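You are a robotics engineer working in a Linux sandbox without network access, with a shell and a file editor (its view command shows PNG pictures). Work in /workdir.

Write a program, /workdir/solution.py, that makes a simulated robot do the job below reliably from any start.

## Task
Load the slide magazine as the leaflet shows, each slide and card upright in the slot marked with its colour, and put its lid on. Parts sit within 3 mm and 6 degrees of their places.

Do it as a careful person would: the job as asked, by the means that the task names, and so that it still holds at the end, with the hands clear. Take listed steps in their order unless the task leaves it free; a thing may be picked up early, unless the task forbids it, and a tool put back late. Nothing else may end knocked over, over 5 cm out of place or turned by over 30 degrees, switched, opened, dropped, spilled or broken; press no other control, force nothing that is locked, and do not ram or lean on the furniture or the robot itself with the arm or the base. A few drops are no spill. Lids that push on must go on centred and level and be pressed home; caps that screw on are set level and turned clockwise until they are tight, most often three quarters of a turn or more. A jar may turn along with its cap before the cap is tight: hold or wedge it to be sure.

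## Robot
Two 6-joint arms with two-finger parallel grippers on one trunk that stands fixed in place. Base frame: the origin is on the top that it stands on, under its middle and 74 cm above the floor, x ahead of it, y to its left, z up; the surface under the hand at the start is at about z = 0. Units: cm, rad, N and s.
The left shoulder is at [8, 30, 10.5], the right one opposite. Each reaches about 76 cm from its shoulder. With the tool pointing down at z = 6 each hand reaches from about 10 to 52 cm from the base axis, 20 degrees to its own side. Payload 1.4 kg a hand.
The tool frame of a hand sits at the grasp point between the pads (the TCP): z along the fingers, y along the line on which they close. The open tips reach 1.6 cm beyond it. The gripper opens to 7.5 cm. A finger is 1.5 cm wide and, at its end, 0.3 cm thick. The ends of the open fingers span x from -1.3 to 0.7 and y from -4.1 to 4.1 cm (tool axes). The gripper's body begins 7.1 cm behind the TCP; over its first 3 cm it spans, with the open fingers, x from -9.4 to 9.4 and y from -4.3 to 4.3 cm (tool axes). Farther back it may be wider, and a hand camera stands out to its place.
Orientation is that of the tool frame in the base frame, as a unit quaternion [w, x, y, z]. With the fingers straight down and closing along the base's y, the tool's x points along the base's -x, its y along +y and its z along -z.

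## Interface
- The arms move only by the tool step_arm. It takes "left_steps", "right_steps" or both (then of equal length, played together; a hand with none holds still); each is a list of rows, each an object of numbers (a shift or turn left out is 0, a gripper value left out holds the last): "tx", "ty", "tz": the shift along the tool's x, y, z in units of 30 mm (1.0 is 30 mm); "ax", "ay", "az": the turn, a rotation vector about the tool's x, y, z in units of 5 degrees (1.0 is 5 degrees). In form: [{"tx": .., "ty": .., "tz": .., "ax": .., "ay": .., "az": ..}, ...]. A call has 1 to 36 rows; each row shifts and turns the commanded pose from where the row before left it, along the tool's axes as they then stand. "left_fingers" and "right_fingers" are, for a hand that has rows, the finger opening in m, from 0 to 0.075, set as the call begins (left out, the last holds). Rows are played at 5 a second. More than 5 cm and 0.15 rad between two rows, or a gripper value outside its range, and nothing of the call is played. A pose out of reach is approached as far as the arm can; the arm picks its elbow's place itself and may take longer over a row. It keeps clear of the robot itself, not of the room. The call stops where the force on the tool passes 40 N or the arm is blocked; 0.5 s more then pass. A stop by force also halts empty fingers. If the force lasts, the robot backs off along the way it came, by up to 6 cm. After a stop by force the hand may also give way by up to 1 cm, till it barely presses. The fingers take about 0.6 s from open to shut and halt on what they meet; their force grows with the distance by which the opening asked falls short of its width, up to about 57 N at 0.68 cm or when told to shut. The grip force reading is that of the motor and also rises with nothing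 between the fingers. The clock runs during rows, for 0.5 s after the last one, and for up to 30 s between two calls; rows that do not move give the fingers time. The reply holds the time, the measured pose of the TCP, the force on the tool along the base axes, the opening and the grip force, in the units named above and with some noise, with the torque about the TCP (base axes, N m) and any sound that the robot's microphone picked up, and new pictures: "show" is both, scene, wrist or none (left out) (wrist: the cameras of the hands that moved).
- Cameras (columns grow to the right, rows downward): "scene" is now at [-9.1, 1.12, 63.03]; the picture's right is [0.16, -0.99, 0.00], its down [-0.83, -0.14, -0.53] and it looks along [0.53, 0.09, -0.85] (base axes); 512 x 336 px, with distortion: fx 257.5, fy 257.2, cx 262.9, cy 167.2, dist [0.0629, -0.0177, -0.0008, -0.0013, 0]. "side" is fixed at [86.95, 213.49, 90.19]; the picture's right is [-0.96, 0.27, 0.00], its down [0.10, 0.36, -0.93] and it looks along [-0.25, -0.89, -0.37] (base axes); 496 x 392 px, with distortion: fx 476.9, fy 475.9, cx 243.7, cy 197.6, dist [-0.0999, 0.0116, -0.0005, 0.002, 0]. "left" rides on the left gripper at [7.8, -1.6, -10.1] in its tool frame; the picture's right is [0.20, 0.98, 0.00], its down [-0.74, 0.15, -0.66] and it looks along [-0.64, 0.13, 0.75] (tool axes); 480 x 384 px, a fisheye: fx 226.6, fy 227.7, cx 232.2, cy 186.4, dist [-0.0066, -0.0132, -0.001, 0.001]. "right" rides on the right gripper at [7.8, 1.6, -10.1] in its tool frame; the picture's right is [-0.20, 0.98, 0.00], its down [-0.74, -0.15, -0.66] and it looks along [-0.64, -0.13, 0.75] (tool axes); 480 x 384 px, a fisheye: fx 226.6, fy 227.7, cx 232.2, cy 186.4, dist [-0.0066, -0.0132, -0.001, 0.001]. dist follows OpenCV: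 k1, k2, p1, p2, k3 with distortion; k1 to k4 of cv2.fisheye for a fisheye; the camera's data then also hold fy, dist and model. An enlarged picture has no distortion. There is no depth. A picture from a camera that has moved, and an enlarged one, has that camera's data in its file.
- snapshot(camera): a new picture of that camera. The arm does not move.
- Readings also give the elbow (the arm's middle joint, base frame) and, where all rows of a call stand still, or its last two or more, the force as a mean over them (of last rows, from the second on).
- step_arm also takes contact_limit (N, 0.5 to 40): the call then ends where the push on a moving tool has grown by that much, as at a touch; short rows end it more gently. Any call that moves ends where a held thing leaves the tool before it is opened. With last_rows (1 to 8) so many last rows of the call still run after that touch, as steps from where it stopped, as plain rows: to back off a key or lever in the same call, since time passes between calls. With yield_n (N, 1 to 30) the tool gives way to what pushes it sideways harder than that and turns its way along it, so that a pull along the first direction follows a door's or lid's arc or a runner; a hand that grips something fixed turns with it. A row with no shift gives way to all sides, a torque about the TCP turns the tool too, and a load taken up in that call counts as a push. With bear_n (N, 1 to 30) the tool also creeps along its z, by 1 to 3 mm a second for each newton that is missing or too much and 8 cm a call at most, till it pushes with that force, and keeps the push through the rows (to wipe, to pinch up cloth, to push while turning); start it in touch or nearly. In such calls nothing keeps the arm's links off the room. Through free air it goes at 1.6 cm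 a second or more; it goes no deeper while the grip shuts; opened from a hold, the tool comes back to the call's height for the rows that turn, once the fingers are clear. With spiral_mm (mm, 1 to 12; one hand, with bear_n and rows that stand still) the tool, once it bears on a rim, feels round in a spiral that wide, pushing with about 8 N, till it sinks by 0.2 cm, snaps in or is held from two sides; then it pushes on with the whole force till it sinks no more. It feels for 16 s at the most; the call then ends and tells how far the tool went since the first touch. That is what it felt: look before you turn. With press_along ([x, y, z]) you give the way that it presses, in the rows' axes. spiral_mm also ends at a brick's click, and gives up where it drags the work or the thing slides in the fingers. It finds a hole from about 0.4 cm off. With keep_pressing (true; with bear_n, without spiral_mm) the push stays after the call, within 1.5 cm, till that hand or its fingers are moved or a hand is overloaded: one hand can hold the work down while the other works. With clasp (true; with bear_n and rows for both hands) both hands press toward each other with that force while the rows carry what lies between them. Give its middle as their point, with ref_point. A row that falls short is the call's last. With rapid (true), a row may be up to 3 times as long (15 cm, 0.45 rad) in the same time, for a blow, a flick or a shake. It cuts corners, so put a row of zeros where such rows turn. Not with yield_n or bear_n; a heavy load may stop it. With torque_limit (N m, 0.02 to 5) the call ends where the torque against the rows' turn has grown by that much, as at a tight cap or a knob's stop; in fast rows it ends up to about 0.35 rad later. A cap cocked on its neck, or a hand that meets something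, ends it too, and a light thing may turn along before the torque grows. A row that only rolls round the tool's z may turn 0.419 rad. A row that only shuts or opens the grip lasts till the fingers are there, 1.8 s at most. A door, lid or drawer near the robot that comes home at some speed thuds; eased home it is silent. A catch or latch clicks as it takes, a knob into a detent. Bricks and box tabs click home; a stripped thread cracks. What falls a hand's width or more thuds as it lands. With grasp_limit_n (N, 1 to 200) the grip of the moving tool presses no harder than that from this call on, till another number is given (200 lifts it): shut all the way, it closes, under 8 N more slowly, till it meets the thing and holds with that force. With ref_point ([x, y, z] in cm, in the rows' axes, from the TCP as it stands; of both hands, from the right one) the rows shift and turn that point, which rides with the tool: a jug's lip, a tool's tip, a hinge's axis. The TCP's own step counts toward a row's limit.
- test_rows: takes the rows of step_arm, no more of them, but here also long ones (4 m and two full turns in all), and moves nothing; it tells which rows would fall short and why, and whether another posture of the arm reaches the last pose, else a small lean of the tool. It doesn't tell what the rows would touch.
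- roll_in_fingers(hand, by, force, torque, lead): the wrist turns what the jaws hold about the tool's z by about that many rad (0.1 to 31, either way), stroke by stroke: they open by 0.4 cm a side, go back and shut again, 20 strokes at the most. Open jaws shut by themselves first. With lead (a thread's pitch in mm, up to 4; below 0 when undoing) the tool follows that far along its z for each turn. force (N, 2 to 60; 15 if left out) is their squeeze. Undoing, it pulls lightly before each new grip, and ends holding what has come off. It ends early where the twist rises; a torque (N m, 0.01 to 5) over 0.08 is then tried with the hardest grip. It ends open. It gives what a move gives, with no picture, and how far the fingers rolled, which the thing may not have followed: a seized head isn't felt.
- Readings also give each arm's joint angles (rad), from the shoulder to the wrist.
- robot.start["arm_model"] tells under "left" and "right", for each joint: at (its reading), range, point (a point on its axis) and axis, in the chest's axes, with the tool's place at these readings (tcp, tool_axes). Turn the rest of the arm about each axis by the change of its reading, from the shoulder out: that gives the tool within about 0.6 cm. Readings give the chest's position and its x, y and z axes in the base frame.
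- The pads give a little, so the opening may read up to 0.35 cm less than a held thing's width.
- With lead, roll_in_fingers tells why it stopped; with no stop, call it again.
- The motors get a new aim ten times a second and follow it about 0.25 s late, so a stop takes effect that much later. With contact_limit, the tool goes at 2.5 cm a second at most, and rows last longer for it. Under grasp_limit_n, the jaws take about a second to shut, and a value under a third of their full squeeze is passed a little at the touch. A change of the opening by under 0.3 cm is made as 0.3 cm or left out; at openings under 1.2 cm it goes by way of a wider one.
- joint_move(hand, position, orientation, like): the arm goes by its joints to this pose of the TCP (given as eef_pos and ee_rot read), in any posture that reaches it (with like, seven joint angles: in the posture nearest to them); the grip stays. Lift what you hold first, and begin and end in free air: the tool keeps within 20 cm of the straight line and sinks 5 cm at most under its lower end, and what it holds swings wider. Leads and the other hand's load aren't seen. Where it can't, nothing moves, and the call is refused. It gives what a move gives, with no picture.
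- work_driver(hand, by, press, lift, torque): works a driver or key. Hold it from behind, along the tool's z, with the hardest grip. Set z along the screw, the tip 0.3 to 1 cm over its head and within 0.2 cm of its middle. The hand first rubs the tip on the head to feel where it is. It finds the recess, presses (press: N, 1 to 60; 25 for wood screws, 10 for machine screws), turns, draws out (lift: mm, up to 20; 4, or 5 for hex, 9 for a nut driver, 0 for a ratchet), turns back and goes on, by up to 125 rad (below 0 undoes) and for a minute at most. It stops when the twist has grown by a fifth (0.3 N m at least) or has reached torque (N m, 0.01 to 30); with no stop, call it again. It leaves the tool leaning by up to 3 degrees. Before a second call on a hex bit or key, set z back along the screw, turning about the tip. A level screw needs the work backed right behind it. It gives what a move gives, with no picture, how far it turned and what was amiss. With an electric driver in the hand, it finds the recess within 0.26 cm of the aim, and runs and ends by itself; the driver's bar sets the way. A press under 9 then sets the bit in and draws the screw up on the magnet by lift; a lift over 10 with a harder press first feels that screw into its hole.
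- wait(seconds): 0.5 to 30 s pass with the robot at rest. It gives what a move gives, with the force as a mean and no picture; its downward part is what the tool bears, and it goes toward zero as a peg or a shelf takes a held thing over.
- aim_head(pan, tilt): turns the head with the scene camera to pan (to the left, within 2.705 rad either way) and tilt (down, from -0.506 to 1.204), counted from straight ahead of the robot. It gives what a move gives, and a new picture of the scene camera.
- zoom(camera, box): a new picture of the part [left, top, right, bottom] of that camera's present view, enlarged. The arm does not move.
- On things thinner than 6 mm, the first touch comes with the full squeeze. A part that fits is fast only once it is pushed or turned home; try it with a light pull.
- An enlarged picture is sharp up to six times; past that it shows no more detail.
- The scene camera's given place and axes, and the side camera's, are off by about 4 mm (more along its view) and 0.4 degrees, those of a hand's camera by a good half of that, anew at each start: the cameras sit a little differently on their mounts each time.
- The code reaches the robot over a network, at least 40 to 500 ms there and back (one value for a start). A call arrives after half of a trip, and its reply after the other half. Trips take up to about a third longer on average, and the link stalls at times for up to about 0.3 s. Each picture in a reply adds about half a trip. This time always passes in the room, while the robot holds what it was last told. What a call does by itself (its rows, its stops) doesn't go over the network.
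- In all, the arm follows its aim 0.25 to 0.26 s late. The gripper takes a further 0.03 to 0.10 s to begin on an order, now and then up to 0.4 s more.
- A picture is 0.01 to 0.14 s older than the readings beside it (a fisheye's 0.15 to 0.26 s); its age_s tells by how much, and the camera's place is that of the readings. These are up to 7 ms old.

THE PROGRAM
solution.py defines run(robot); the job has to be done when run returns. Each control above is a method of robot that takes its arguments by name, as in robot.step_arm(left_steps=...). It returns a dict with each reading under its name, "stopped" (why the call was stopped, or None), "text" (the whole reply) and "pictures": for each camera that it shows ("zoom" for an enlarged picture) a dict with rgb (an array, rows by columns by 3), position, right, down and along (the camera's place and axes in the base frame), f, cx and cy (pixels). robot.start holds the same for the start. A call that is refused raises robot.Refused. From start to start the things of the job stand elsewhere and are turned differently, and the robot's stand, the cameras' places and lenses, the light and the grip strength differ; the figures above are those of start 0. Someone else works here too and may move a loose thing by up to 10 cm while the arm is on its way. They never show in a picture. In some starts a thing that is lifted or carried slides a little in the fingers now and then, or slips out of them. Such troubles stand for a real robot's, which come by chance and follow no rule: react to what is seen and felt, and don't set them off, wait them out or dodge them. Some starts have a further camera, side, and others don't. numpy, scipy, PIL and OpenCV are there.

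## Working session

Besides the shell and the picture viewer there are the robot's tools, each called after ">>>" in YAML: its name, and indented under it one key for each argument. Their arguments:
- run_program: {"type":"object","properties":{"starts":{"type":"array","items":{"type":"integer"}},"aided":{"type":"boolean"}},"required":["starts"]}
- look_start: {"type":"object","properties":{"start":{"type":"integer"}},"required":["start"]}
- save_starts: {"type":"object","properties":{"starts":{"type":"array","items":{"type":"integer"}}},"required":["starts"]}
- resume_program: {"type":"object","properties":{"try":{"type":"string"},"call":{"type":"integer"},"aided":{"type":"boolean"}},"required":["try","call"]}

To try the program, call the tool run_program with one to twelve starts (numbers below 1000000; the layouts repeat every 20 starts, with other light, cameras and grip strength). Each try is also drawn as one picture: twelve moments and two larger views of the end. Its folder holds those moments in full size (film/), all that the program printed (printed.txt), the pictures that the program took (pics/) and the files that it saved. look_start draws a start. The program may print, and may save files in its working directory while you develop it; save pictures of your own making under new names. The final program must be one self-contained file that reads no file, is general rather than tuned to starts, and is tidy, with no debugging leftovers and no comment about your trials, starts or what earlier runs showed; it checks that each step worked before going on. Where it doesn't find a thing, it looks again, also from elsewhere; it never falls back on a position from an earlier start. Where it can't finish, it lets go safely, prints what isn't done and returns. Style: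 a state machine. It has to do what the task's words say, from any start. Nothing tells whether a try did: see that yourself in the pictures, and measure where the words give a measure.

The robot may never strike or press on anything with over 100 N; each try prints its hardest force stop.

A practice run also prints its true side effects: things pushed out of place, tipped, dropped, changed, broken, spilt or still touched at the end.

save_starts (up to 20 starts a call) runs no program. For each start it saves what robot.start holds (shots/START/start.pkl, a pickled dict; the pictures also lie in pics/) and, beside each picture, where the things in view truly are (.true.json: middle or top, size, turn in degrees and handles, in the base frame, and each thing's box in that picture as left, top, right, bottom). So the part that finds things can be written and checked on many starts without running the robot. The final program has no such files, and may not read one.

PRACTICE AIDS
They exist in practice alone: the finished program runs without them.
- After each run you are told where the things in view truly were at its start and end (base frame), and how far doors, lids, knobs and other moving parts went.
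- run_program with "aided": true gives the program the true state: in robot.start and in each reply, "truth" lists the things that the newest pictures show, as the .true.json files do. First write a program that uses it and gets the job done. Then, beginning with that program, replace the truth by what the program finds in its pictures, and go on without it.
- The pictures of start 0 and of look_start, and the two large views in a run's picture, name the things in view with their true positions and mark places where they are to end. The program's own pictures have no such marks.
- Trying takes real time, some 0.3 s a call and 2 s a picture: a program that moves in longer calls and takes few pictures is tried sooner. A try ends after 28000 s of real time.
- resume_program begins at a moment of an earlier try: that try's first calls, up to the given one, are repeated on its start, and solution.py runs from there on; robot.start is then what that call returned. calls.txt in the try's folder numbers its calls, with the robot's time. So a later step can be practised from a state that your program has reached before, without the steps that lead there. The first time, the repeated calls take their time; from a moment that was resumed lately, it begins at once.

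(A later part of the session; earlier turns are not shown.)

View /workdir/v/s0.png

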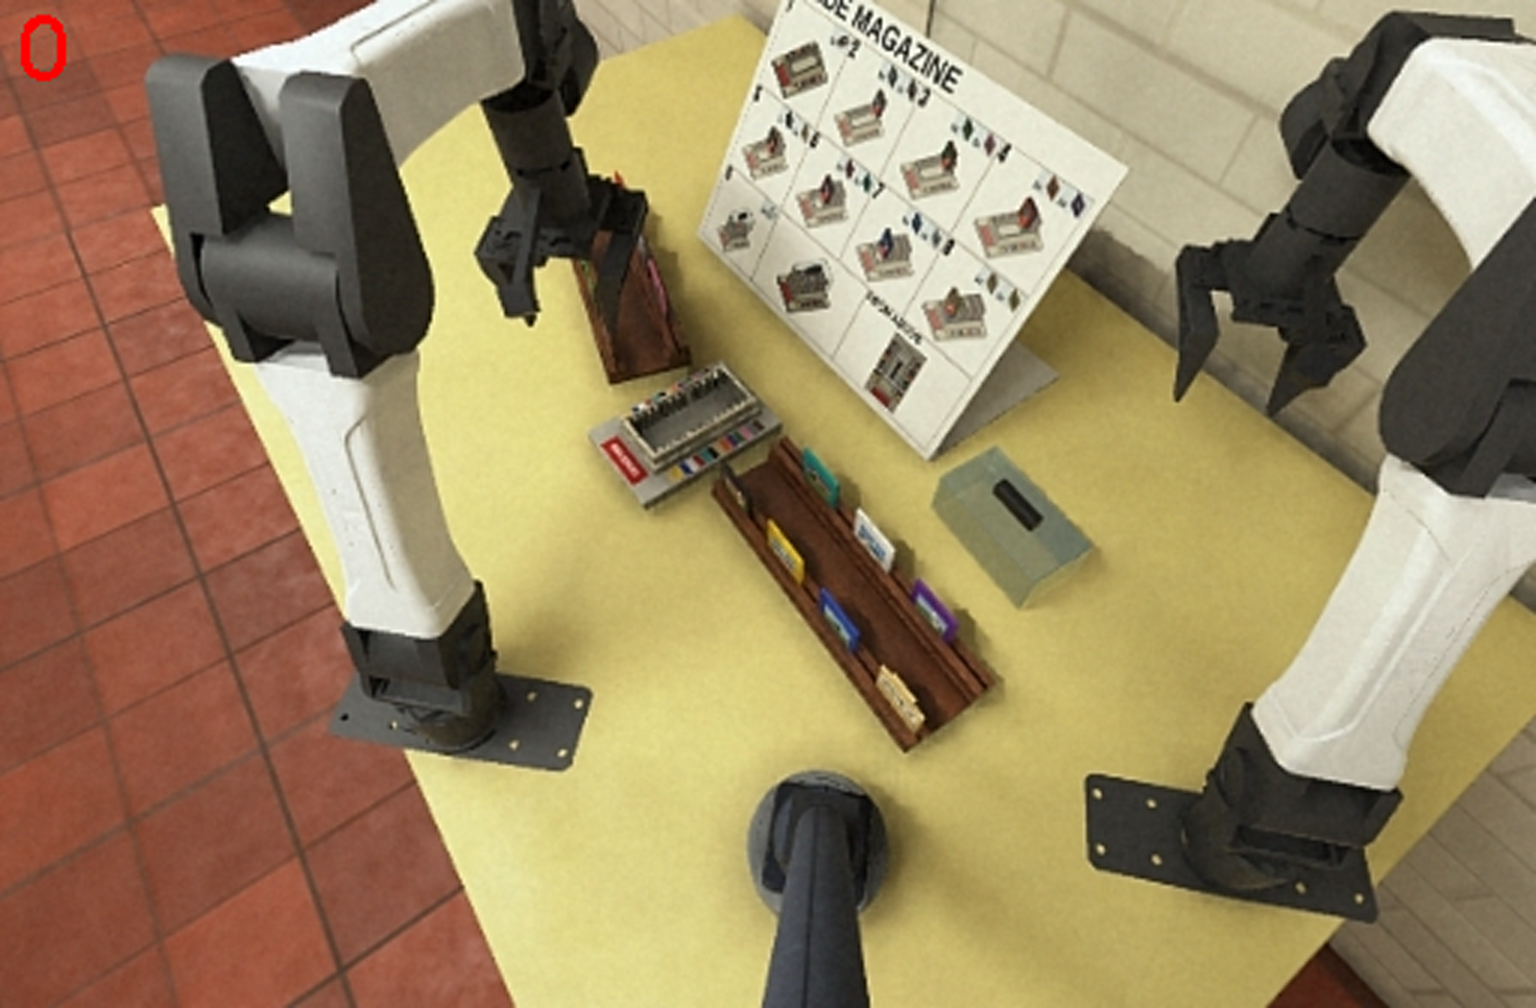

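View /workdir/v/scenes0.png

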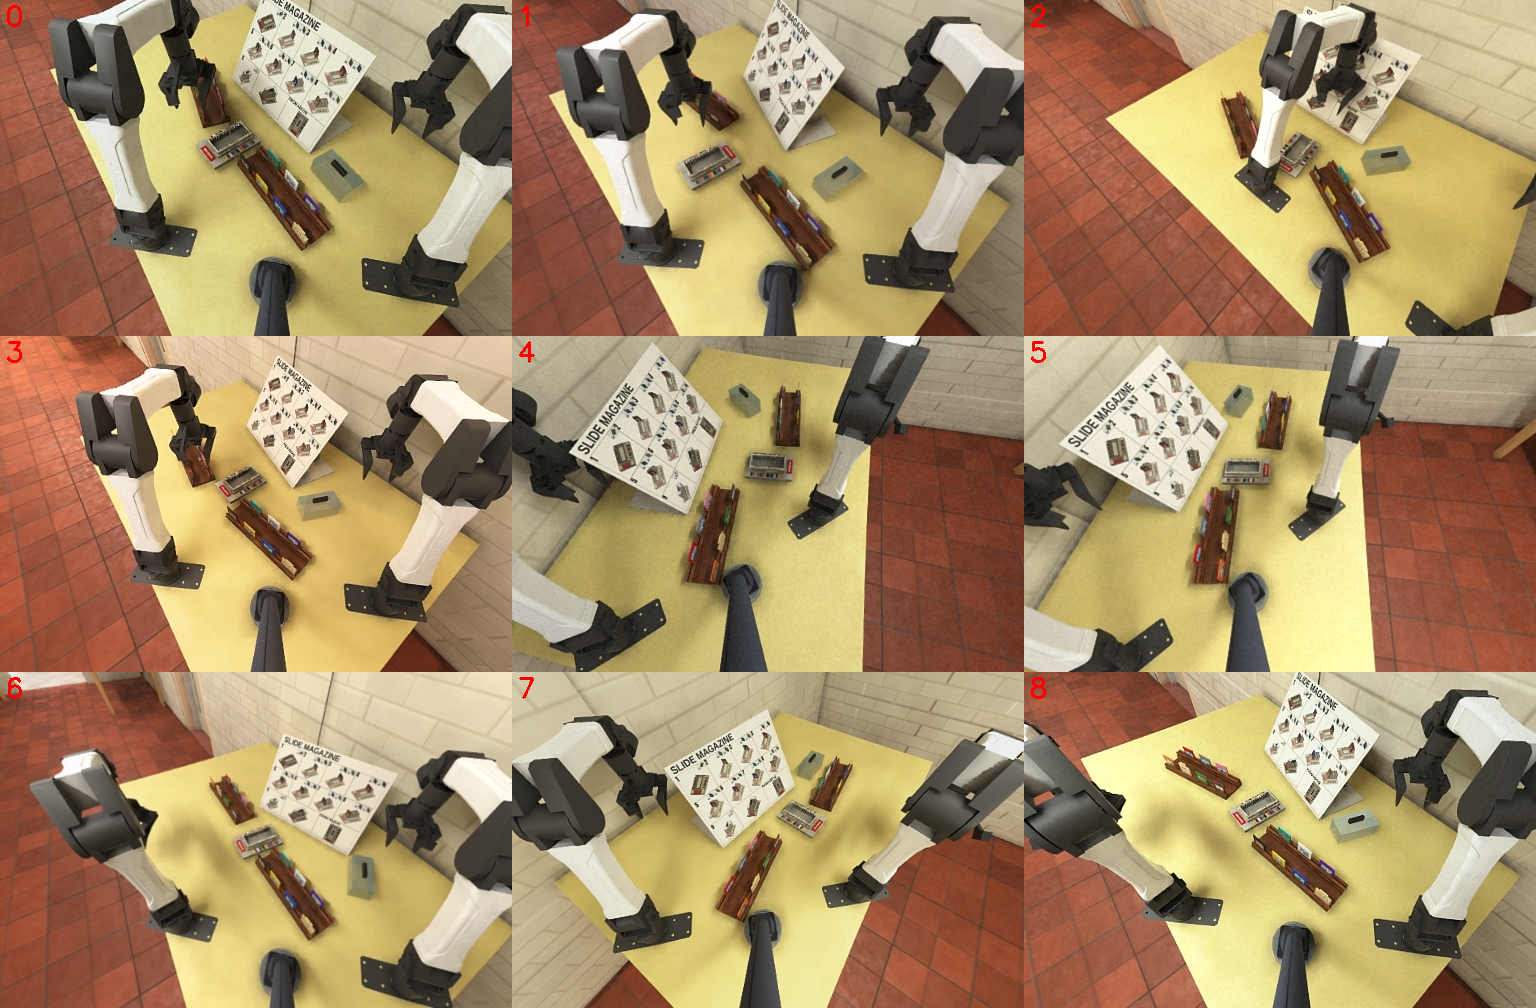

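View /workdir/v/scenes9.png

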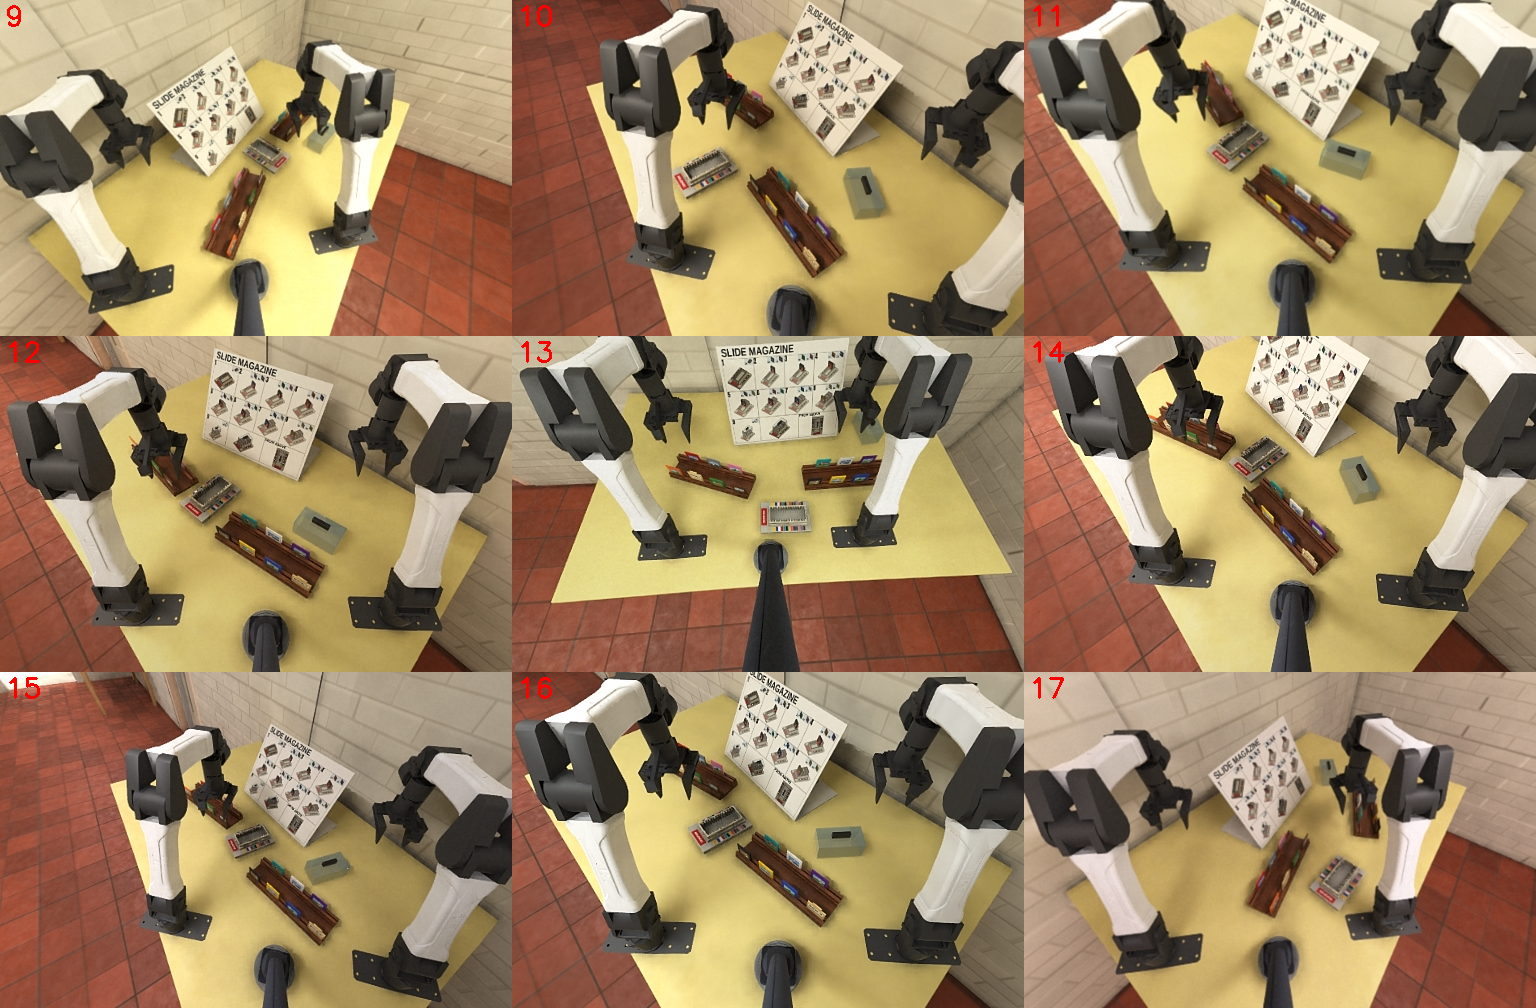

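```bash
cd /workdir; cat > tab.py <<'E'
import json,glob,pickle
for s in range(19):
    th={}
    for f in sorted(glob.glob(f'shots/{s}/pics/*.true.json')):
        for t in json.load(open(f))['things']:
            th[(t['name'],tuple(t['centre']))]=t
    d=pickle.load(open(f'shots/{s}/start.pkl','rb'))
    print('start',s,'L',d['left_eef_pos'],'R',d['right_eef_pos'],'cams',list(d['pictures']),'scene',d['pictures']['scene']['position'],round(d['pictures']['scene']['f']), d['pictures']['scene']['rgb'].shape, d['pictures']['left']['f'],d['pictures']['left']['rgb'].shape,d['chest position'])
    print('   ',' '.join(f"{k[0].replace(' slide','').replace('slide ','').replace('magazine lid','lid').replace('index ','')}({t['centre'][0]:.0f},{t['centre'][1]:.0f},{t['centre'][2]:.1f};{t['yaw']:.0f})" for k,t in sorted(th.items())))
E
python3 tab.py
```

```text
start 0 L [39.7, 29.41, 11.78] R [39.87, -29.48, 12.47] cams ['scene', 'right', 'left', 'side'] scene [-9.1   1.12 63.03] 258 (336, 512, 3) 226.6 (384, 480, 3) [0.01, 0.01, 10.5]
    black(29,12,3.3;-136) blue(17,1,3.3;-136) brown(45,29,3.3;-151) green(52,33,3.3;-151) grey(59,29,4.5;-151) card(11,-5,3.8;-136) card(59,36,3.8;-151) lid(30,-13,3.6;132) orange(66,40,3.3;-151) pink(52,25,4.5;-151) purple(19,-7,4.5;-136) red(66,33,4.5;-151) magazine(37,19,1.9;-133) teal(30,4,4.5;-136) white(25,-1,4.5;-136) yellow(23,6,3.3;-136)
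start 1 L [39.75, 29.45, 11.74] R [39.75, -29.42, 12.52] cams ['scene', 'right', 'left', 'side'] scene [-8.86  0.61 63.22] 246 (336, 512, 3) 226.6 (384, 480, 3) [0.0, 0.01, 10.5]
    black(25,11,3.3;-139) blue(13,0,3.3;-139) brown(50,26,3.3;-130) green(55,32,3.3;-130) grey(62,31,4.5;-130) card(7,-5,3.8;-139) card(60,38,3.8;-130) lid(29,-14,3.6;41) orange(65,44,3.3;-130) pink(57,24,4.5;-130) purple(14,-7,4.5;-139) red(68,37,4.5;-130) magazine(33,24,1.9;40) teal(26,3,4.5;-139) white(20,-2,4.5;-139) yellow(19,6,3.3;-139)
start 2 L [39.74, 29.46, 11.15] R [39.85, -29.42, 12.41] cams ['scene', 'right', 'left', 'side'] scene [-10.86   4.4   62.79] 210 (336, 512, 3) 226.6 (384, 480, 3) [0.01, 0.0, 10.5]
    black(20,18,3.3;-116) blue(13,4,3.3;-116) brown(11,45,3.3;-118) green(15,52,3.3;-118) grey(23,53,4.5;-118) card(9,-4,3.8;-116) card(19,59,3.8;-118) lid(39,5,3.6;-130) orange(22,66,3.3;-118) pink(19,46,4.5;-118) purple(17,-3,4.5;-116) red(26,60,4.5;-118) magazine(23,30,1.9;-85) teal(24,12,4.5;-116) white(20,4,4.5;-116) yellow(16,11,3.3;-116)
start 3 L [39.71, 29.43, 11.73] R [39.8, -29.42, 12.49] cams ['scene', 'right', 'left', 'side'] scene [-8.84  0.95 63.28] 211 (336, 512, 3) 226.6 (384, 480, 3) [-0.01, -0.03, 10.51]
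    black(26,15,3.3;-128) blue(16,2,3.3;-128) brown(40,34,3.3;-146) green(47,38,3.3;-146) grey(54,35,4.5;-146) card(11,-4,3.8;-128) card(54,43,3.8;-146) lid(33,-13,3.6;-160) orange(60,47,3.3;-146) pink(48,30,4.5;-146) purple(19,-5,4.5;-128) red(61,40,4.5;-146) magazine(41,15,1.9;-135) teal(28,8,4.5;-128) white(24,1,4.5;-128) yellow(21,8,3.3;-128)
start 4 L [38.78, 21.79, 13.95] R [15.86, -53.82, 12.49] cams ['scene', 'right', 'left', 'side'] scene [-10.53  -3.4   62.47] 213 (336, 512, 3) 226.6 (384, 480, 3) [0.02, 0.0, 10.49]
    black(36,-42,3.3;-35) blue(49,-51,3.3;-35) brown(26,-10,3.3;-38) green(19,-5,3.3;-38) grey(20,2,4.5;-38) card(13,-0,3.8;-38) card(56,-56,3.8;-35) lid(63,-34,3.6;98) orange(7,5,3.3;-38) pink(26,-2,4.5;-38) purple(56,-48,4.5;-35) red(14,7,4.5;-38) magazine(30,-27,1.9;-37) teal(43,-39,4.5;-35) white(50,-44,4.5;-35) yellow(42,-46,3.3;-35)
start 5 L [38.71, 21.78, 13.64] R [15.85, -53.78, 12.52] cams ['scene', 'right', 'left', 'side'] scene [-10.88  -4.04  62.55] 210 (336, 512, 3) 226.6 (384, 480, 3) [0.01, -0.02, 10.49]
    black(38,-39,3.3;-46) blue(50,-51,3.3;-46) brown(28,-12,3.3;-38) green(22,-7,3.3;-38) grey(23,0,4.5;-38) card(15,-2,3.8;-38) card(55,-57,3.8;-46) lid(66,-39,3.6;30) orange(9,3,3.3;-38) pink(29,-5,4.5;-38) purple(57,-49,4.5;-46) red(16,5,4.5;-38) magazine(35,-22,1.9;-38) teal(46,-38,4.5;-46) white(52,-43,4.5;-46) yellow(44,-45,3.3;-46)
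start 6 L [20.54, 51.74, 12.02] R [39.76, -29.44, 12.48] cams ['scene', 'right', 'left', 'side'] scene [-8.56  1.81 63.84] 209 (336, 512, 3) 226.6 (384, 480, 3) [0.01, -0.01, 10.5]
    black(29,12,3.3;-135) blue(18,0,3.3;-135) brown(50,28,3.3;-136) green(55,34,3.3;-136) grey(63,32,4.5;-136) card(12,-5,3.8;-135) card(61,39,3.8;-136) lid(32,-20,3.6;-92) orange(67,45,3.3;-136) pink(57,26,4.5;-136) purple(20,-7,4.5;-135) red(69,37,4.5;-136) magazine(40,16,1.9;-140) teal(31,4,4.5;-135) white(26,-1,4.5;-135) yellow(24,6,3.3;-135)
start 7 L [39.74, 29.38, 11.75] R [16.19, -53.71, 12.46] cams ['scene', 'right', 'left', 'side'] scene [-9.14 -1.28 63.01] 202 (336, 512, 3) 226.6 (384, 480, 3) [0.01, 0.0, 10.5]
    black(42,-34,3.3;-38) blue(54,-44,3.3;-38) brown(26,-9,3.3;-34) green(20,-4,3.3;-34) grey(20,4,4.5;-34) card(13,0,3.8;-34) card(60,-49,3.8;-38) lid(65,-32,3.6;47) orange(6,5,3.3;-34) pink(27,-1,4.5;-34) purple(61,-41,4.5;-38) red(13,8,4.5;-34) magazine(37,-21,1.9;-48) teal(49,-31,4.5;-38) white(55,-36,4.5;-38) yellow(48,-39,3.3;-38)
start 8 L [18.93, 52.64, 11.58] R [39.76, -29.49, 12.56] cams ['scene', 'right', 'left', 'side'] scene [-9.01  0.82 63.08] 235 (336, 512, 3) 226.6 (384, 480, 3) [-0.02, 0.03, 10.5]
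    black(26,13,3.3;-126) blue(17,0,3.3;-126) brown(48,31,3.3;-116) green(51,38,3.3;-116) grey(59,39,4.5;-116) card(12,-6,3.8;-126) card(54,45,3.8;-116) lid(37,-15,3.6;-155) orange(58,53,3.3;-116) pink(55,32,4.5;-116) purple(20,-7,4.5;-126) red(62,46,4.5;-116) magazine(41,17,1.9;-136) teal(29,6,4.5;-126) white(25,-1,4.5;-126) yellow(22,6,3.3;-126)
start 9 L [39.82, 29.37, 10.9] R [39.77, -29.4, 12.47] cams ['scene', 'right', 'left', 'side'] scene [-8.73 -1.55 63.56] 205 (336, 512, 3) 226.6 (384, 480, 3) [0.0, 0.01, 10.49]
    black(50,-26,3.3;-49) blue(61,-38,3.3;-49) brown(30,-9,3.3;-32) green(23,-5,3.3;-32) grey(23,3,4.5;-32) card(16,-1,3.8;-32) card(66,-44,3.8;-49) lid(45,-39,3.6;-141) orange(10,3,3.3;-32) pink(30,-2,4.5;-32) purple(69,-37,4.5;-49) red(16,7,4.5;-32) magazine(42,-15,1.9;-53) teal(58,-25,4.5;-49) white(63,-31,4.5;-49) yellow(56,-32,3.3;-49)
start 10 L [39.76, 29.38, 12.6] R [39.91, -29.49, 12.68] cams ['scene', 'right', 'left', 'side'] scene [-8.74  1.62 63.55] 259 (336, 512, 3) 226.6 (384, 480, 3) [-0.01, -0.0, 10.5]
    black(28,15,3.3;-133) blue(17,4,3.3;-133) brown(54,24,3.3;-122) green(58,30,3.3;-122) grey(66,30,4.5;-122) card(11,-2,3.8;-133) card(63,37,3.8;-122) lid(32,-14,3.6;-72) orange(67,44,3.3;-122) pink(62,24,4.5;-122) purple(19,-4,4.5;-133) red(70,37,4.5;-122) magazine(31,32,1.9;-131) teal(30,8,4.5;-133) white(24,2,4.5;-133) yellow(22,9,3.3;-133)
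start 11 L [39.8, 29.51, 11.78] R [39.82, -29.44, 12.51] cams ['scene', 'right', 'left', 'side'] scene [-8.92  0.31 63.13] 252 (336, 512, 3) 226.6 (384, 480, 3) [-0.01, 0.03, 10.49]
    black(23,11,3.3;-129) blue(13,-1,3.3;-129) brown(50,26,3.3;-145) green(56,30,3.3;-145) grey(64,27,4.5;-145) card(8,-7,3.8;-129) card(63,35,3.8;-145) lid(34,-14,3.6;-21) orange(70,39,3.3;-145) pink(57,23,4.5;-145) purple(16,-8,4.5;-129) red(70,32,4.5;-145) magazine(39,18,1.9;-130) teal(26,4,4.5;-129) white(21,-2,4.5;-129) yellow(18,5,3.3;-129)
start 12 L [39.7, 29.44, 10.73] R [39.82, -29.52, 12.7] cams ['scene', 'right', 'left', 'side'] scene [-8.62  0.15 63.49] 243 (336, 512, 3) 226.6 (384, 480, 3) [0.0, 0.01, 10.49]
    black(24,12,3.3;-123) blue(16,-2,3.3;-123) brown(43,31,3.3;-137) green(49,36,3.3;-137) grey(56,34,4.5;-137) card(11,-8,3.8;-123) lid(26,-15,3.6;145) orange(60,47,3.3;-137) pink(50,29,4.5;-137) purple(19,-9,4.5;-123) red(62,40,4.5;-137) magazine(39,18,1.9;-130) sorting rack(54,36,1.6;-137) teal(28,5,4.5;-123) white(23,-2,4.5;-123) yellow(20,5,3.3;-123)
start 13 L [39.67, 29.43, 11.02] R [39.78, -29.48, 12.38] cams ['scene', 'right', 'left', 'side'] scene [-9.88 -0.38 62.2 ] 196 (336, 512, 3) 226.6 (384, 480, 3) [0.0, -0.01, 10.51]
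    black(25,-16,3.3;-89) blue(26,-32,3.3;-89) brown(24,10,3.3;-111) green(26,17,3.3;-111) grey(34,18,4.5;-111) card(26,-40,3.8;-89) card(29,24,3.8;-111) lid(50,-41,3.6;-84) orange(32,32,3.3;-111) pink(31,11,4.5;-111) purple(32,-36,4.5;-89) red(37,26,4.5;-111) magazine(14,-5,1.9;178) teal(32,-20,4.5;-89) white(32,-28,4.5;-89) yellow(25,-24,3.3;-89)
start 14 L [39.83, 29.44, 11.8] R [39.79, -29.42, 12.54] cams ['scene', 'right', 'left', 'side'] scene [-9.21  0.56 62.83] 248 (336, 512, 3) 226.6 (384, 480, 3) [0.0, 0.02, 10.49]
    black(27,14,3.3;-134) blue(16,2,3.3;-134) brown(45,29,3.3;-113) green(48,36,3.3;-113) grey(55,37,4.5;-113) card(10,-3,3.8;-134) card(51,43,3.8;-113) lid(36,-17,3.6;109) orange(54,51,3.3;-113) pink(52,30,4.5;-113) purple(18,-5,4.5;-134) red(59,44,4.5;-113) magazine(44,14,1.9;-129) teal(29,6,4.5;-134) white(24,1,4.5;-134) yellow(22,8,3.3;-134)
start 15 L [39.8, 29.38, 11.61] R [39.86, -29.4, 12.48] cams ['scene', 'right', 'left', 'side'] scene [-8.54  1.6  63.81] 205 (336, 512, 3) 226.6 (384, 480, 3) [-0.0, -0.0, 10.51]
    black(24,11,3.3;-123) blue(15,-3,3.3;-123) brown(46,29,3.3;-121) green(50,36,3.3;-121) grey(58,36,4.5;-121) card(11,-10,3.8;-123) card(54,43,3.8;-121) lid(32,-12,3.6;-150) orange(58,50,3.3;-121) pink(54,29,4.5;-121) purple(18,-10,4.5;-123) red(62,43,4.5;-121) magazine(40,16,1.9;-142) teal(27,4,4.5;-123) white(23,-3,4.5;-123) yellow(20,4,3.3;-123)
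start 16 L [39.8, 29.37, 12.9] R [39.74, -29.41, 12.52] cams ['scene', 'right', 'left', 'side'] scene [-8.82  0.2  63.25] 252 (336, 512, 3) 226.6 (384, 480, 3) [0.03, 0.02, 10.5]
    black(27,10,3.3;-130) blue(17,-2,3.3;-130) brown(52,23,3.3;-123) green(57,29,3.3;-123) grey(65,29,4.5;-123) card(12,-8,3.8;-130) card(61,36,3.8;-123) lid(32,-16,3.6;-175) orange(66,43,3.3;-123) pink(60,22,4.5;-123) purple(20,-10,4.5;-130) red(69,36,4.5;-123) magazine(38,19,1.9;-142) teal(30,3,4.5;-130) white(25,-4,4.5;-130) yellow(22,4,3.3;-130)
start 17 L [39.69, 29.48, 11.62] R [39.82, -29.38, 12.44] cams ['scene', 'right', 'left', 'side'] scene [-8.54 -0.88 63.66] 211 (336, 512, 3) 226.6 (384, 480, 3) [-0.0, -0.0, 10.51]
    black(38,-40,3.3;-16) blue(54,-45,3.3;-16) brown(35,-12,3.3;-31) green(28,-8,3.3;-31) grey(28,-1,4.5;-31) card(21,-4,3.8;-31) card(61,-47,3.8;-16) lid(74,-30,3.6;86) orange(14,-0,3.3;-31) pink(34,-5,4.5;-31) purple(59,-39,4.5;-16) red(21,4,4.5;-31) magazine(20,-21,1.9;-138) teal(44,-35,4.5;-16) white(52,-37,4.5;-16) yellow(46,-42,3.3;-16)
start 18 L [39.78, 29.43, 12.67] R [30.59, -29.43, 12.65] cams ['scene', 'right', 'left', 'side'] scene [-9.41  0.96 62.68] 261 (336, 512, 3) 226.6 (384, 480, 3) [-0.01, -0.02, 10.49]
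    black(21,10,3.3;-134) blue(10,-2,3.3;-134) brown(37,32,3.3;-126) green(42,39,3.3;-126) grey(50,38,4.5;-126) card(4,-8,3.8;-134) card(47,45,3.8;-126) lid(25,-15,3.6;79) orange(51,52,3.3;-126) pink(45,32,4.5;-126) purple(12,-10,4.5;-134) red(54,44,4.5;-126) magazine(35,13,1.9;-137) teal(23,2,4.5;-134) white(17,-4,4.5;-134) yellow(15,4,3.3;-134)
```

```bash
cd /workdir; cat > solution.py <<'E'
import numpy as np, pickle
def run(robot):
    r=robot.aim_head(pan=0.162,tilt=0.85)
    print(r['text'])
    r=robot.aim_head(pan=0.162,tilt=1.007)
    for box in [(230,0,380,100),(235,0,310,50),(300,20,375,70),(235,40,310,90),(290,60,365,110),(260,90,335,140),(190,115,275,171),(230,140,340,250),(295,145,380,205)]:
        r=robot.zoom(camera='scene',box=list(box))
        print(r['text'])
        print({k:(v.shape if k=='rgb' else v) for k,v in r['pictures']['zoom'].items()})
    r=robot.zoom(camera='left',box=[40,0,240,160])
    print({k:(v.shape if k=='rgb' else v) for k,v in r['pictures']['zoom'].items()})
    r=robot.zoom(camera='left',box=[130,100,330,300])
    print({k:(v.shape if k=='rgb' else v) for k,v in r['pictures']['zoom'].items()})
    print(dir(robot))
E
```

```text
(no output)
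```

>>> run_program:
  starts: [0]
  aided: true

```text
start 0: the program ran to its end; ended at 5 s after 13 calls; force stops 0; side effects: none; picture: runs/002_start0/film.png
truly, at the start (base frame, cm): slide magazine middle [36.6, 18.8, 1.9], turned -133.0 degrees; index card middle [11.4, -4.8, 3.8], turned -136.0 degrees; yellow slide middle [23.0, 6.2, 3.3], turned -136.0 degrees; blue slide middle [17.2, 0.7, 3.3], turned -136.0 degrees; white slide middle [24.6, -1.3, 4.5], turned -136.0 degrees; red slide middle [65.6, 32.6, 4.5], turned -151.0 degrees; teal slide middle [30.4, 4.2, 4.5], turned -136.0 degrees; black slide middle [28.7, 11.8, 3.3], turned -136.0 degrees; index card middle [58.9, 36.5, 3.8], turned -151.0 degrees; orange slide middle [65.9, 40.3, 3.3], turned -151.0 degrees; purple slide middle [18.8, -6.8, 4.5], turned -136.0 degrees; green slide middle [51.9, 32.6, 3.3], turned -151.0 degrees; pink slide middle [51.6, 24.9, 4.5], turned -151.0 degrees; grey slide middle [58.6, 28.8, 4.5], turned -151.0 degrees; brown slide middle [44.9, 28.7, 3.3], turned -151.0 degrees; magazine lid middle [29.6, -13.2, 3.6], turned 132.0 degrees
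truly, at the end (base frame, cm): slide magazine middle [36.6, 18.8, 1.9], turned -133.0 degrees; index card middle [11.4, -4.8, 3.8], turned -136.0 degrees; yellow slide middle [23.0, 6.2, 3.3], turned -136.0 degrees; blue slide middle [17.2, 0.7, 3.3], turned -136.0 degrees; white slide middle [24.6, -1.3, 4.5], turned -136.0 degrees; red slide middle [65.6, 32.6, 4.5], turned -151.0 degrees; teal slide middle [30.4, 4.2, 4.5], turned -136.0 degrees; black slide middle [28.7, 11.8, 3.3], turned -136.0 degrees; index card middle [58.9, 36.5, 3.8], turned -151.0 degrees; orange slide middle [65.9, 40.3, 3.3], turned -151.0 degrees; purple slide middle [18.8, -6.8, 4.5], turned -136.0 degrees; green slide middle [51.9, 32.6, 3.3], turned -151.0 degrees; pink slide middle [51.6, 24.9, 4.5], turned -151.0 degrees; grey slide middle [58.6, 28.8, 4.5], turned -151.0 degrees; brown slide middle [44.9, 28.7, 3.3], turned -151.0 degrees; magazine lid middle [29.6, -13.2, 3.6], turned 132.0 degrees
 (333, 512, 3)}
6.72 times; it has an f, cx and cy of its own
{'position': array([-9.09,  1.13, 63.04]), 'right': array([ 0.1615, -0.9869,  0.    ]), 'down': array([-0.833 , -0.1363, -0.5362]), 'along': array([ 0.5291,  0.0866, -0.8441]), 'f': 1730.8, 'cx': -173.9, 'cy': 712.9, 'age_s': 0.027, 'rgb': (333, 512, 3)}
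6.69 times; it has an f, cx and cy of its own
{'position': array([-9.09,  1.13, 63.04]), 'right': array([ 0.1615, -0.9869,  0.    ]), 'down': array([-0.833 , -0.1363, -0.5362]), 'along': array([ 0.5291,  0.0866, -0.8441]), 'f': 1722.4, 'cx': 25.4, 'cy': 513.8, 'age_s': 0.033, 'rgb': (333, 512, 3)}
5.96 times; it has an f, cx and cy of its own
{'position': array([-9.09,  1.13, 63.04]), 'right': array([ 0.1615, -0.9869,  0.    ]), 'down': array([-0.833 , -0.1363, -0.5362]), 'along': array([ 0.5291,  0.0866, -0.8441]), 'f': 1534.6, 'cx': 435.9, 'cy': 310.2, 'age_s': 0.042, 'rgb': (333, 512, 3)}
3.04 times; it has an f, cx and cy of its own
{'position': array([-9.09,  1.13, 63.04]), 'right': array([ 0.1615, -0.9869,  0.    ]), 'down': array([-0.833 , -0.1363, -0.5362]), 'along': array([ 0.5291,  0.0866, -0.8441]), 'f': 781.9, 'cx': 189.3, 'cy': 82.4, 'age_s': 0.048, 'rgb': (333, 512, 3)}
5.55 times; it has an f, cx and cy of its own
{'position': array([-9.09,  1.13, 63.04]), 'right': array([ 0.1615, -0.9869,  0.    ]), 'down': array([-0.833 , -0.1363, -0.5362]), 'along': array([ 0.5291,  0.0866, -0.8441]), 'f': 1428.1, 'cx': -154.4, 'cy': 122.9, 'age_s': 0.044, 'rgb': (333, 512, 3)}
{'position': array([31.94, 27.82, 21.76]), 'right': array([-0.206 ,  0.9785, -0.0128]), 'down': array([0.7399, 0.1643, 0.6523]), 'along': array([ 0.6403,  0.125 , -0.7579]), 'f': 219.2, 'cx': 469.7, 'cy': 469.7, 'age_s': 0.202, 'rgb': (480, 480, 3)}
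{'position': array([31.94, 27.82, 21.76]), 'right': array([-0.206 ,  0.9785, -0.0128]), 'down': array([0.7399, 0.1643, 0.6523]), 'along': array([ 0.6403,  0.125 , -0.7579]), 'f': 457.2, 'cx': 246.0, 'cy': 202.5, 'age_s': 0.198, 'rgb': (480, 480, 3)}
['Refused', '__class__', '__copy__', '__deepcopy__', '__delattr__', '__dict__', '__dir__', '__doc__', '__eq__', '__firstlineno__', '__format__', '__ge__', '__getattr__', '__getattribute__', '__getstate__', '__gt__', '__hash__', '__init__', '__init_subclass__', '__le__', '__lt__', '__module__', '__ne__', '__new__', '__reduce__', '__reduce_ex__', '__repr__', '__setattr__', '__sizeof__', '__static_attributes__', '__str__', '__subclasshook__', '__weakref__', '_answer', '_n', 'start']
```

```bash
cd /workdir; ls -R runs/002_start0; cat runs/002_start0/calls.txt; cd runs/002_start0/pics; python3 -c "
import cv2,glob,numpy as np
fs=sorted(glob.glob('*zoom*.png'));print(fs)
ims=[cv2.imread(f) for f in fs]
cv2.imwrite('/workdir/v/a.png',np.vstack([np.hstack(ims[3*r:3*r+3]) for r in range(3)]))
cv2.imwrite('/workdir/v/b.png',np.hstack(ims[9:]))
"
```

```text
runs/002_start0:
calls.txt
film
film.png
pics
printed.txt
solution.py

runs/002_start0/film:
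00_0s.png
01_0s.png
02_1s.png
03_1s.png
04_1s.png
05_1s.png
06_3s.png
07_3s.png
08_3s.png
09_3s.png
10_5s.png
11_5s.png

runs/002_start0/pics:
000_left.json
000_left.png
000_right.json
000_right.png
000_scene.json
000_scene.png
000_side.json
000_side.png
001_scene.json
001_scene.png
002_scene.json
002_scene.png
003_zoom.json
003_zoom.png
004_zoom.json
004_zoom.png
005_zoom.json
005_zoom.png
006_zoom.json
006_zoom.png
007_zoom.json
007_zoom.png
008_zoom.json
008_zoom.png
009_zoom.json
009_zoom.png
010_zoom.json
010_zoom.png
011_zoom.json
011_zoom.png
012_zoom.json
012_zoom.png
013_zoom.json
013_zoom.png
1 1.2 s aim_head
2 2.5 s aim_head
3 2.8 s zoom
4 3.0 s zoom
5 3.2 s zoom
6 3.4 s zoom
7 3.7 s zoom
8 3.9 s zoom
9 4.1 s zoom
10 4.4 s zoom
11 4.6 s zoom
12 4.8 s zoom
13 5.0 s zoom
['003_zoom.png', '004_zoom.png', '005_zoom.png', '006_zoom.png', '007_zoom.png', '008_zoom.png', '009_zoom.png', '010_zoom.png', '011_zoom.png', '012_zoom.png', '013_zoom.png']
```

View /workdir/v/a.png

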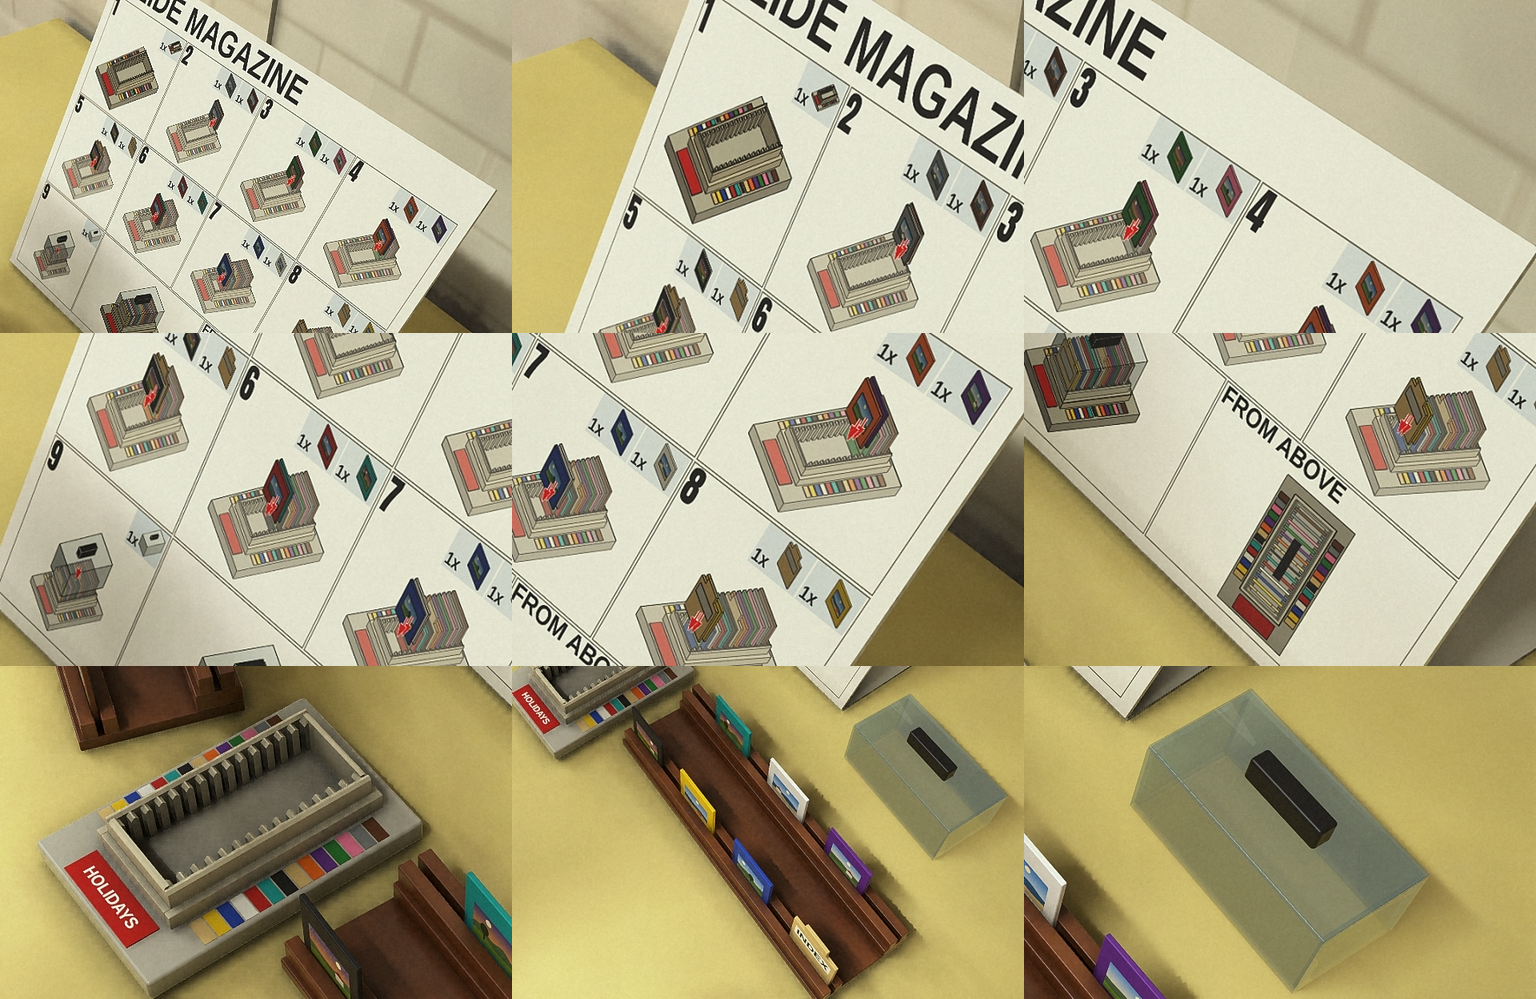

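View /workdir/v/b.png

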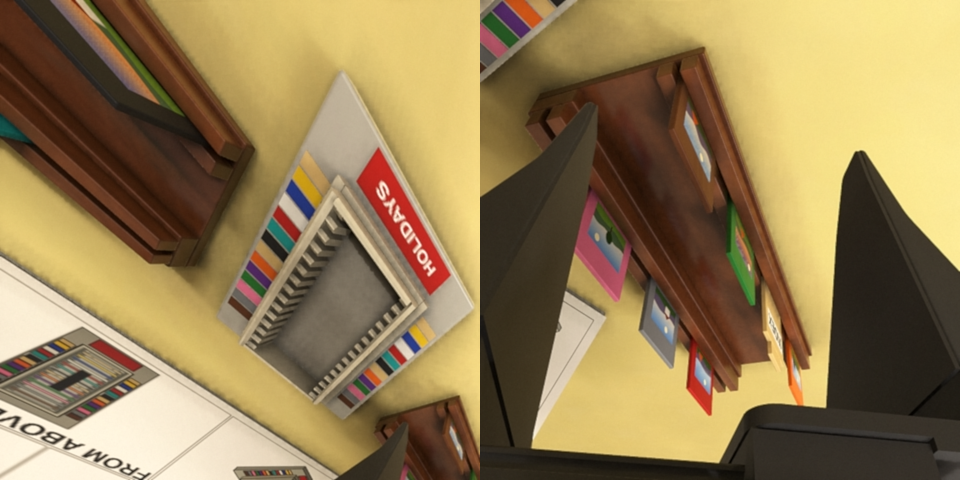

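View /workdir/runs/002_start0/film.png

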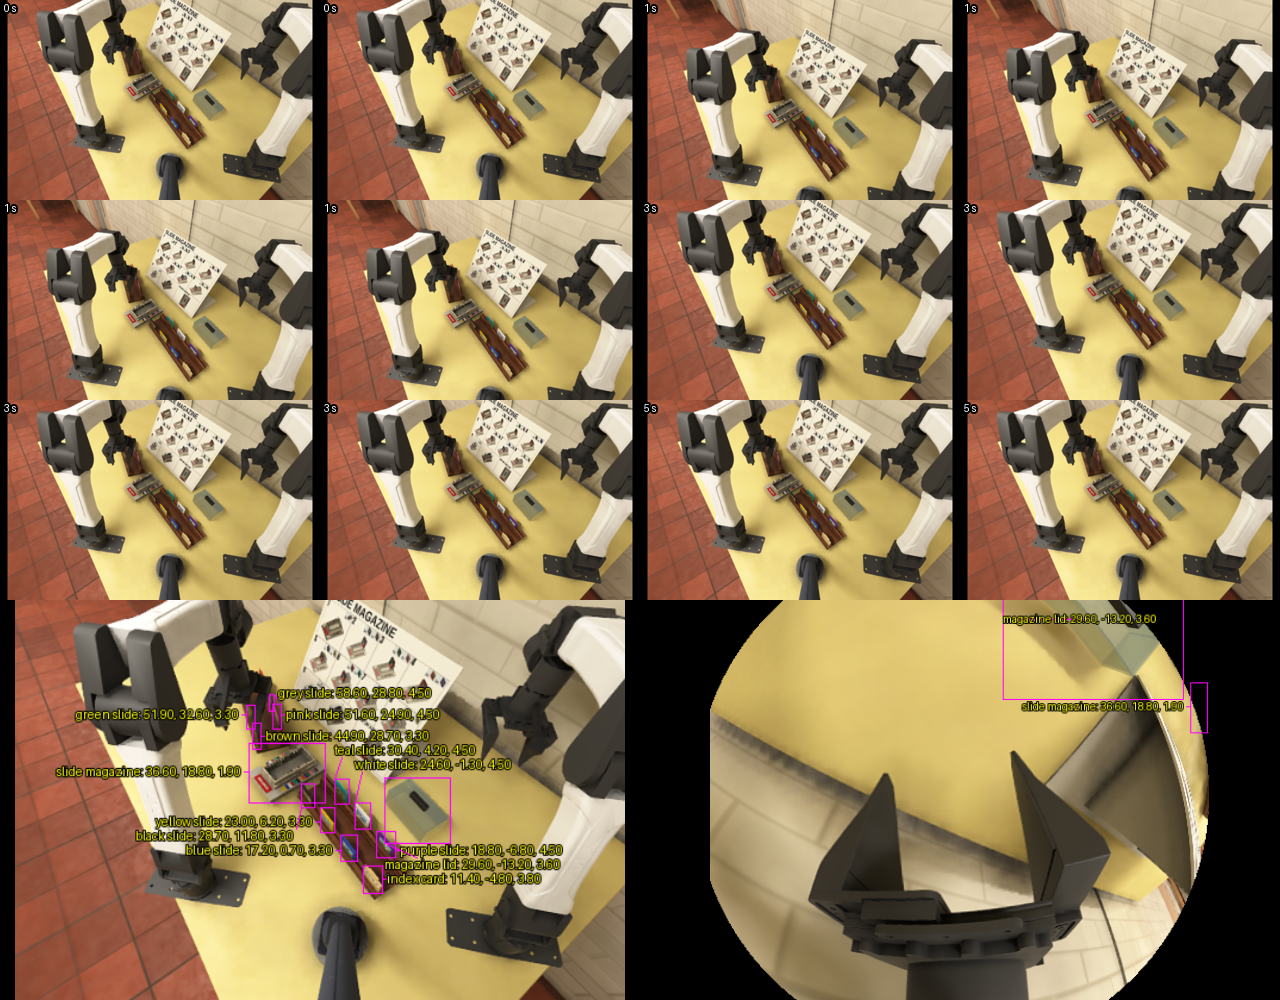

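```bash
mkdir -p /workdir/dev && cd /workdir/dev; cat > kin0.py <<'E'
import numpy as np, pickle, time
from scipy.spatial.transform import Rotation as Rot
def rv(v): return Rot.from_rotvec(v).as_matrix()
def rlog(R): return Rot.from_matrix(R).as_rotvec()
def pose(R,p):
    T=np.eye(4);T[:3,:3]=R;T[:3,3]=p;return T
def inv(T): return pose(T[:3,:3].T,-T[:3,:3].T@T[:3,3])
def q2R(q): return Rot.from_quat([q[1],q[2],q[3],q[0]]).as_matrix()
def meas(r,h): return pose(q2R(r[h+'_ee_rot']),r[h+'_eef_pos'])
IDX=[0,1,3,4,5,6]
class Kin:
    def __init__(s,start,h):
        m=start['arm_model'][h]; c=np.array(start['chest position'])
        s.q0=np.array(m['at'])[IDX]; s.rng=np.array(m['range'])[IDX]
        s.pt=np.array(m['point'])[IDX]+c; s.ax=np.array(m['axis'])[IDX]; s.ax/=np.linalg.norm(s.ax,axis=1)[:,None]
        s.T0=pose(Rot.from_matrix(np.array(m['tool_axes']).T).as_matrix(),np.array(m['tcp'])+c)
    def fk(s,q,jac=False):
        T=np.eye(4);P=[];A=[]
        for i in range(6):
            P.append(T[:3,:3]@s.pt[i]+T[:3,3]);A.append(T[:3,:3]@s.ax[i])
            R=rv(s.ax[i]*(q[i]-s.q0[i]));T=T@pose(R,s.pt[i]-R@s.pt[i])
        T=T@s.T0
        if not jac: return T
        P=np.array(P);A=np.array(A)
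        return T,np.vstack([np.cross(A,T[:3,3]-P).T,A.T]),P
    def ik(s,T,q):
        q=np.array(q,float)
        for _ in range(40):
            F,J,_p=s.fk(q,True)
            e=np.r_[T[:3,3]-F[:3,3],20*rlog(T[:3,:3]@F[:3,:3].T)]
            J[3:]*=20
            if np.abs(e).max()<1e-4:break
            d=np.linalg.solve(J.T@J+0.05*np.eye(6),J.T@e); d*=min(1,0.4/np.abs(d).max())
            q=np.clip(q+d,s.rng[:,0],s.rng[:,1])
        return q,np.linalg.norm(e)
def rows(A,B,step=2.5,rstep=0.1,n=None):
    d=B[:3,3]-A[:3,3];w=rlog(A[:3,:3].T@B[:3,:3])
    n=n or max(1,int(np.ceil(max(np.linalg.norm(d)/step,np.linalg.norm(w)/rstep))))
    out=[]
    for i in range(n):
        R=A[:3,:3]@rv(w*i/n);t=R.T@d/n/3;a=np.degrees(w/n)/5
        out.append(dict(zip(('tx','ty','tz','ax','ay','az'),map(float,np.r_[t,a]))))
    return out
def down(yaw,tilt=0):
    return rv([0,0,np.radians(yaw)])@rv([0,-np.radians(tilt),0])@np.diag([-1.,1,-1])
E
cat > e1.py <<'E'
def run(robot):
    log=[]
    h='left';K=Kin(robot.start,h)
    def rep(tag,r):
        q=np.array(r[h+'_joint angles'])[IDX]
        print(tag,r['clock'],r[h+'_eef_pos'],r[h+'_ee_rot'],q,r[h+'_ft_force'],'fk',np.round(K.fk(q)[:3,3],2),r['stopped'])
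    rep('start',robot.start)
    t=time.time()
    for i in range(3):
        r=robot.step_arm(left_steps=[{'tx':0}]);rep('zero',r)
    print(r['text'])
    r=robot.step_arm(left_steps=[{'tz':-1}]*2);rep('up6',r)
    r=robot.wait(seconds=1);rep('wait',r)
    for ax in ['ty','tx','tz']:
        for sg,n in [(1,6),(-1,12),(1,8)]:
            for i in range(n):
                r=robot.step_arm(left_steps=[{ax:sg*0.2/3}]);rep(ax+str(sg),r)
    print(time.time()-t)
    r=robot.test_rows(left_steps=[{'tx':-10}]);print(r)
    r=robot.test_rows(left_steps=[{'tx':1}]);print(r)
    t=time.time()
    r=robot.zoom(camera='scene',box=[370,50,470,150])
    print(time.time()-t)
    r=robot.zoom(camera='scene',box=[140,0,240,110])
    import os;print(os.getcwd(),os.listdir('.'),os.cpu_count())
E
cat kin0.py e1.py > ../solution.py
```

```text
(no output)
```

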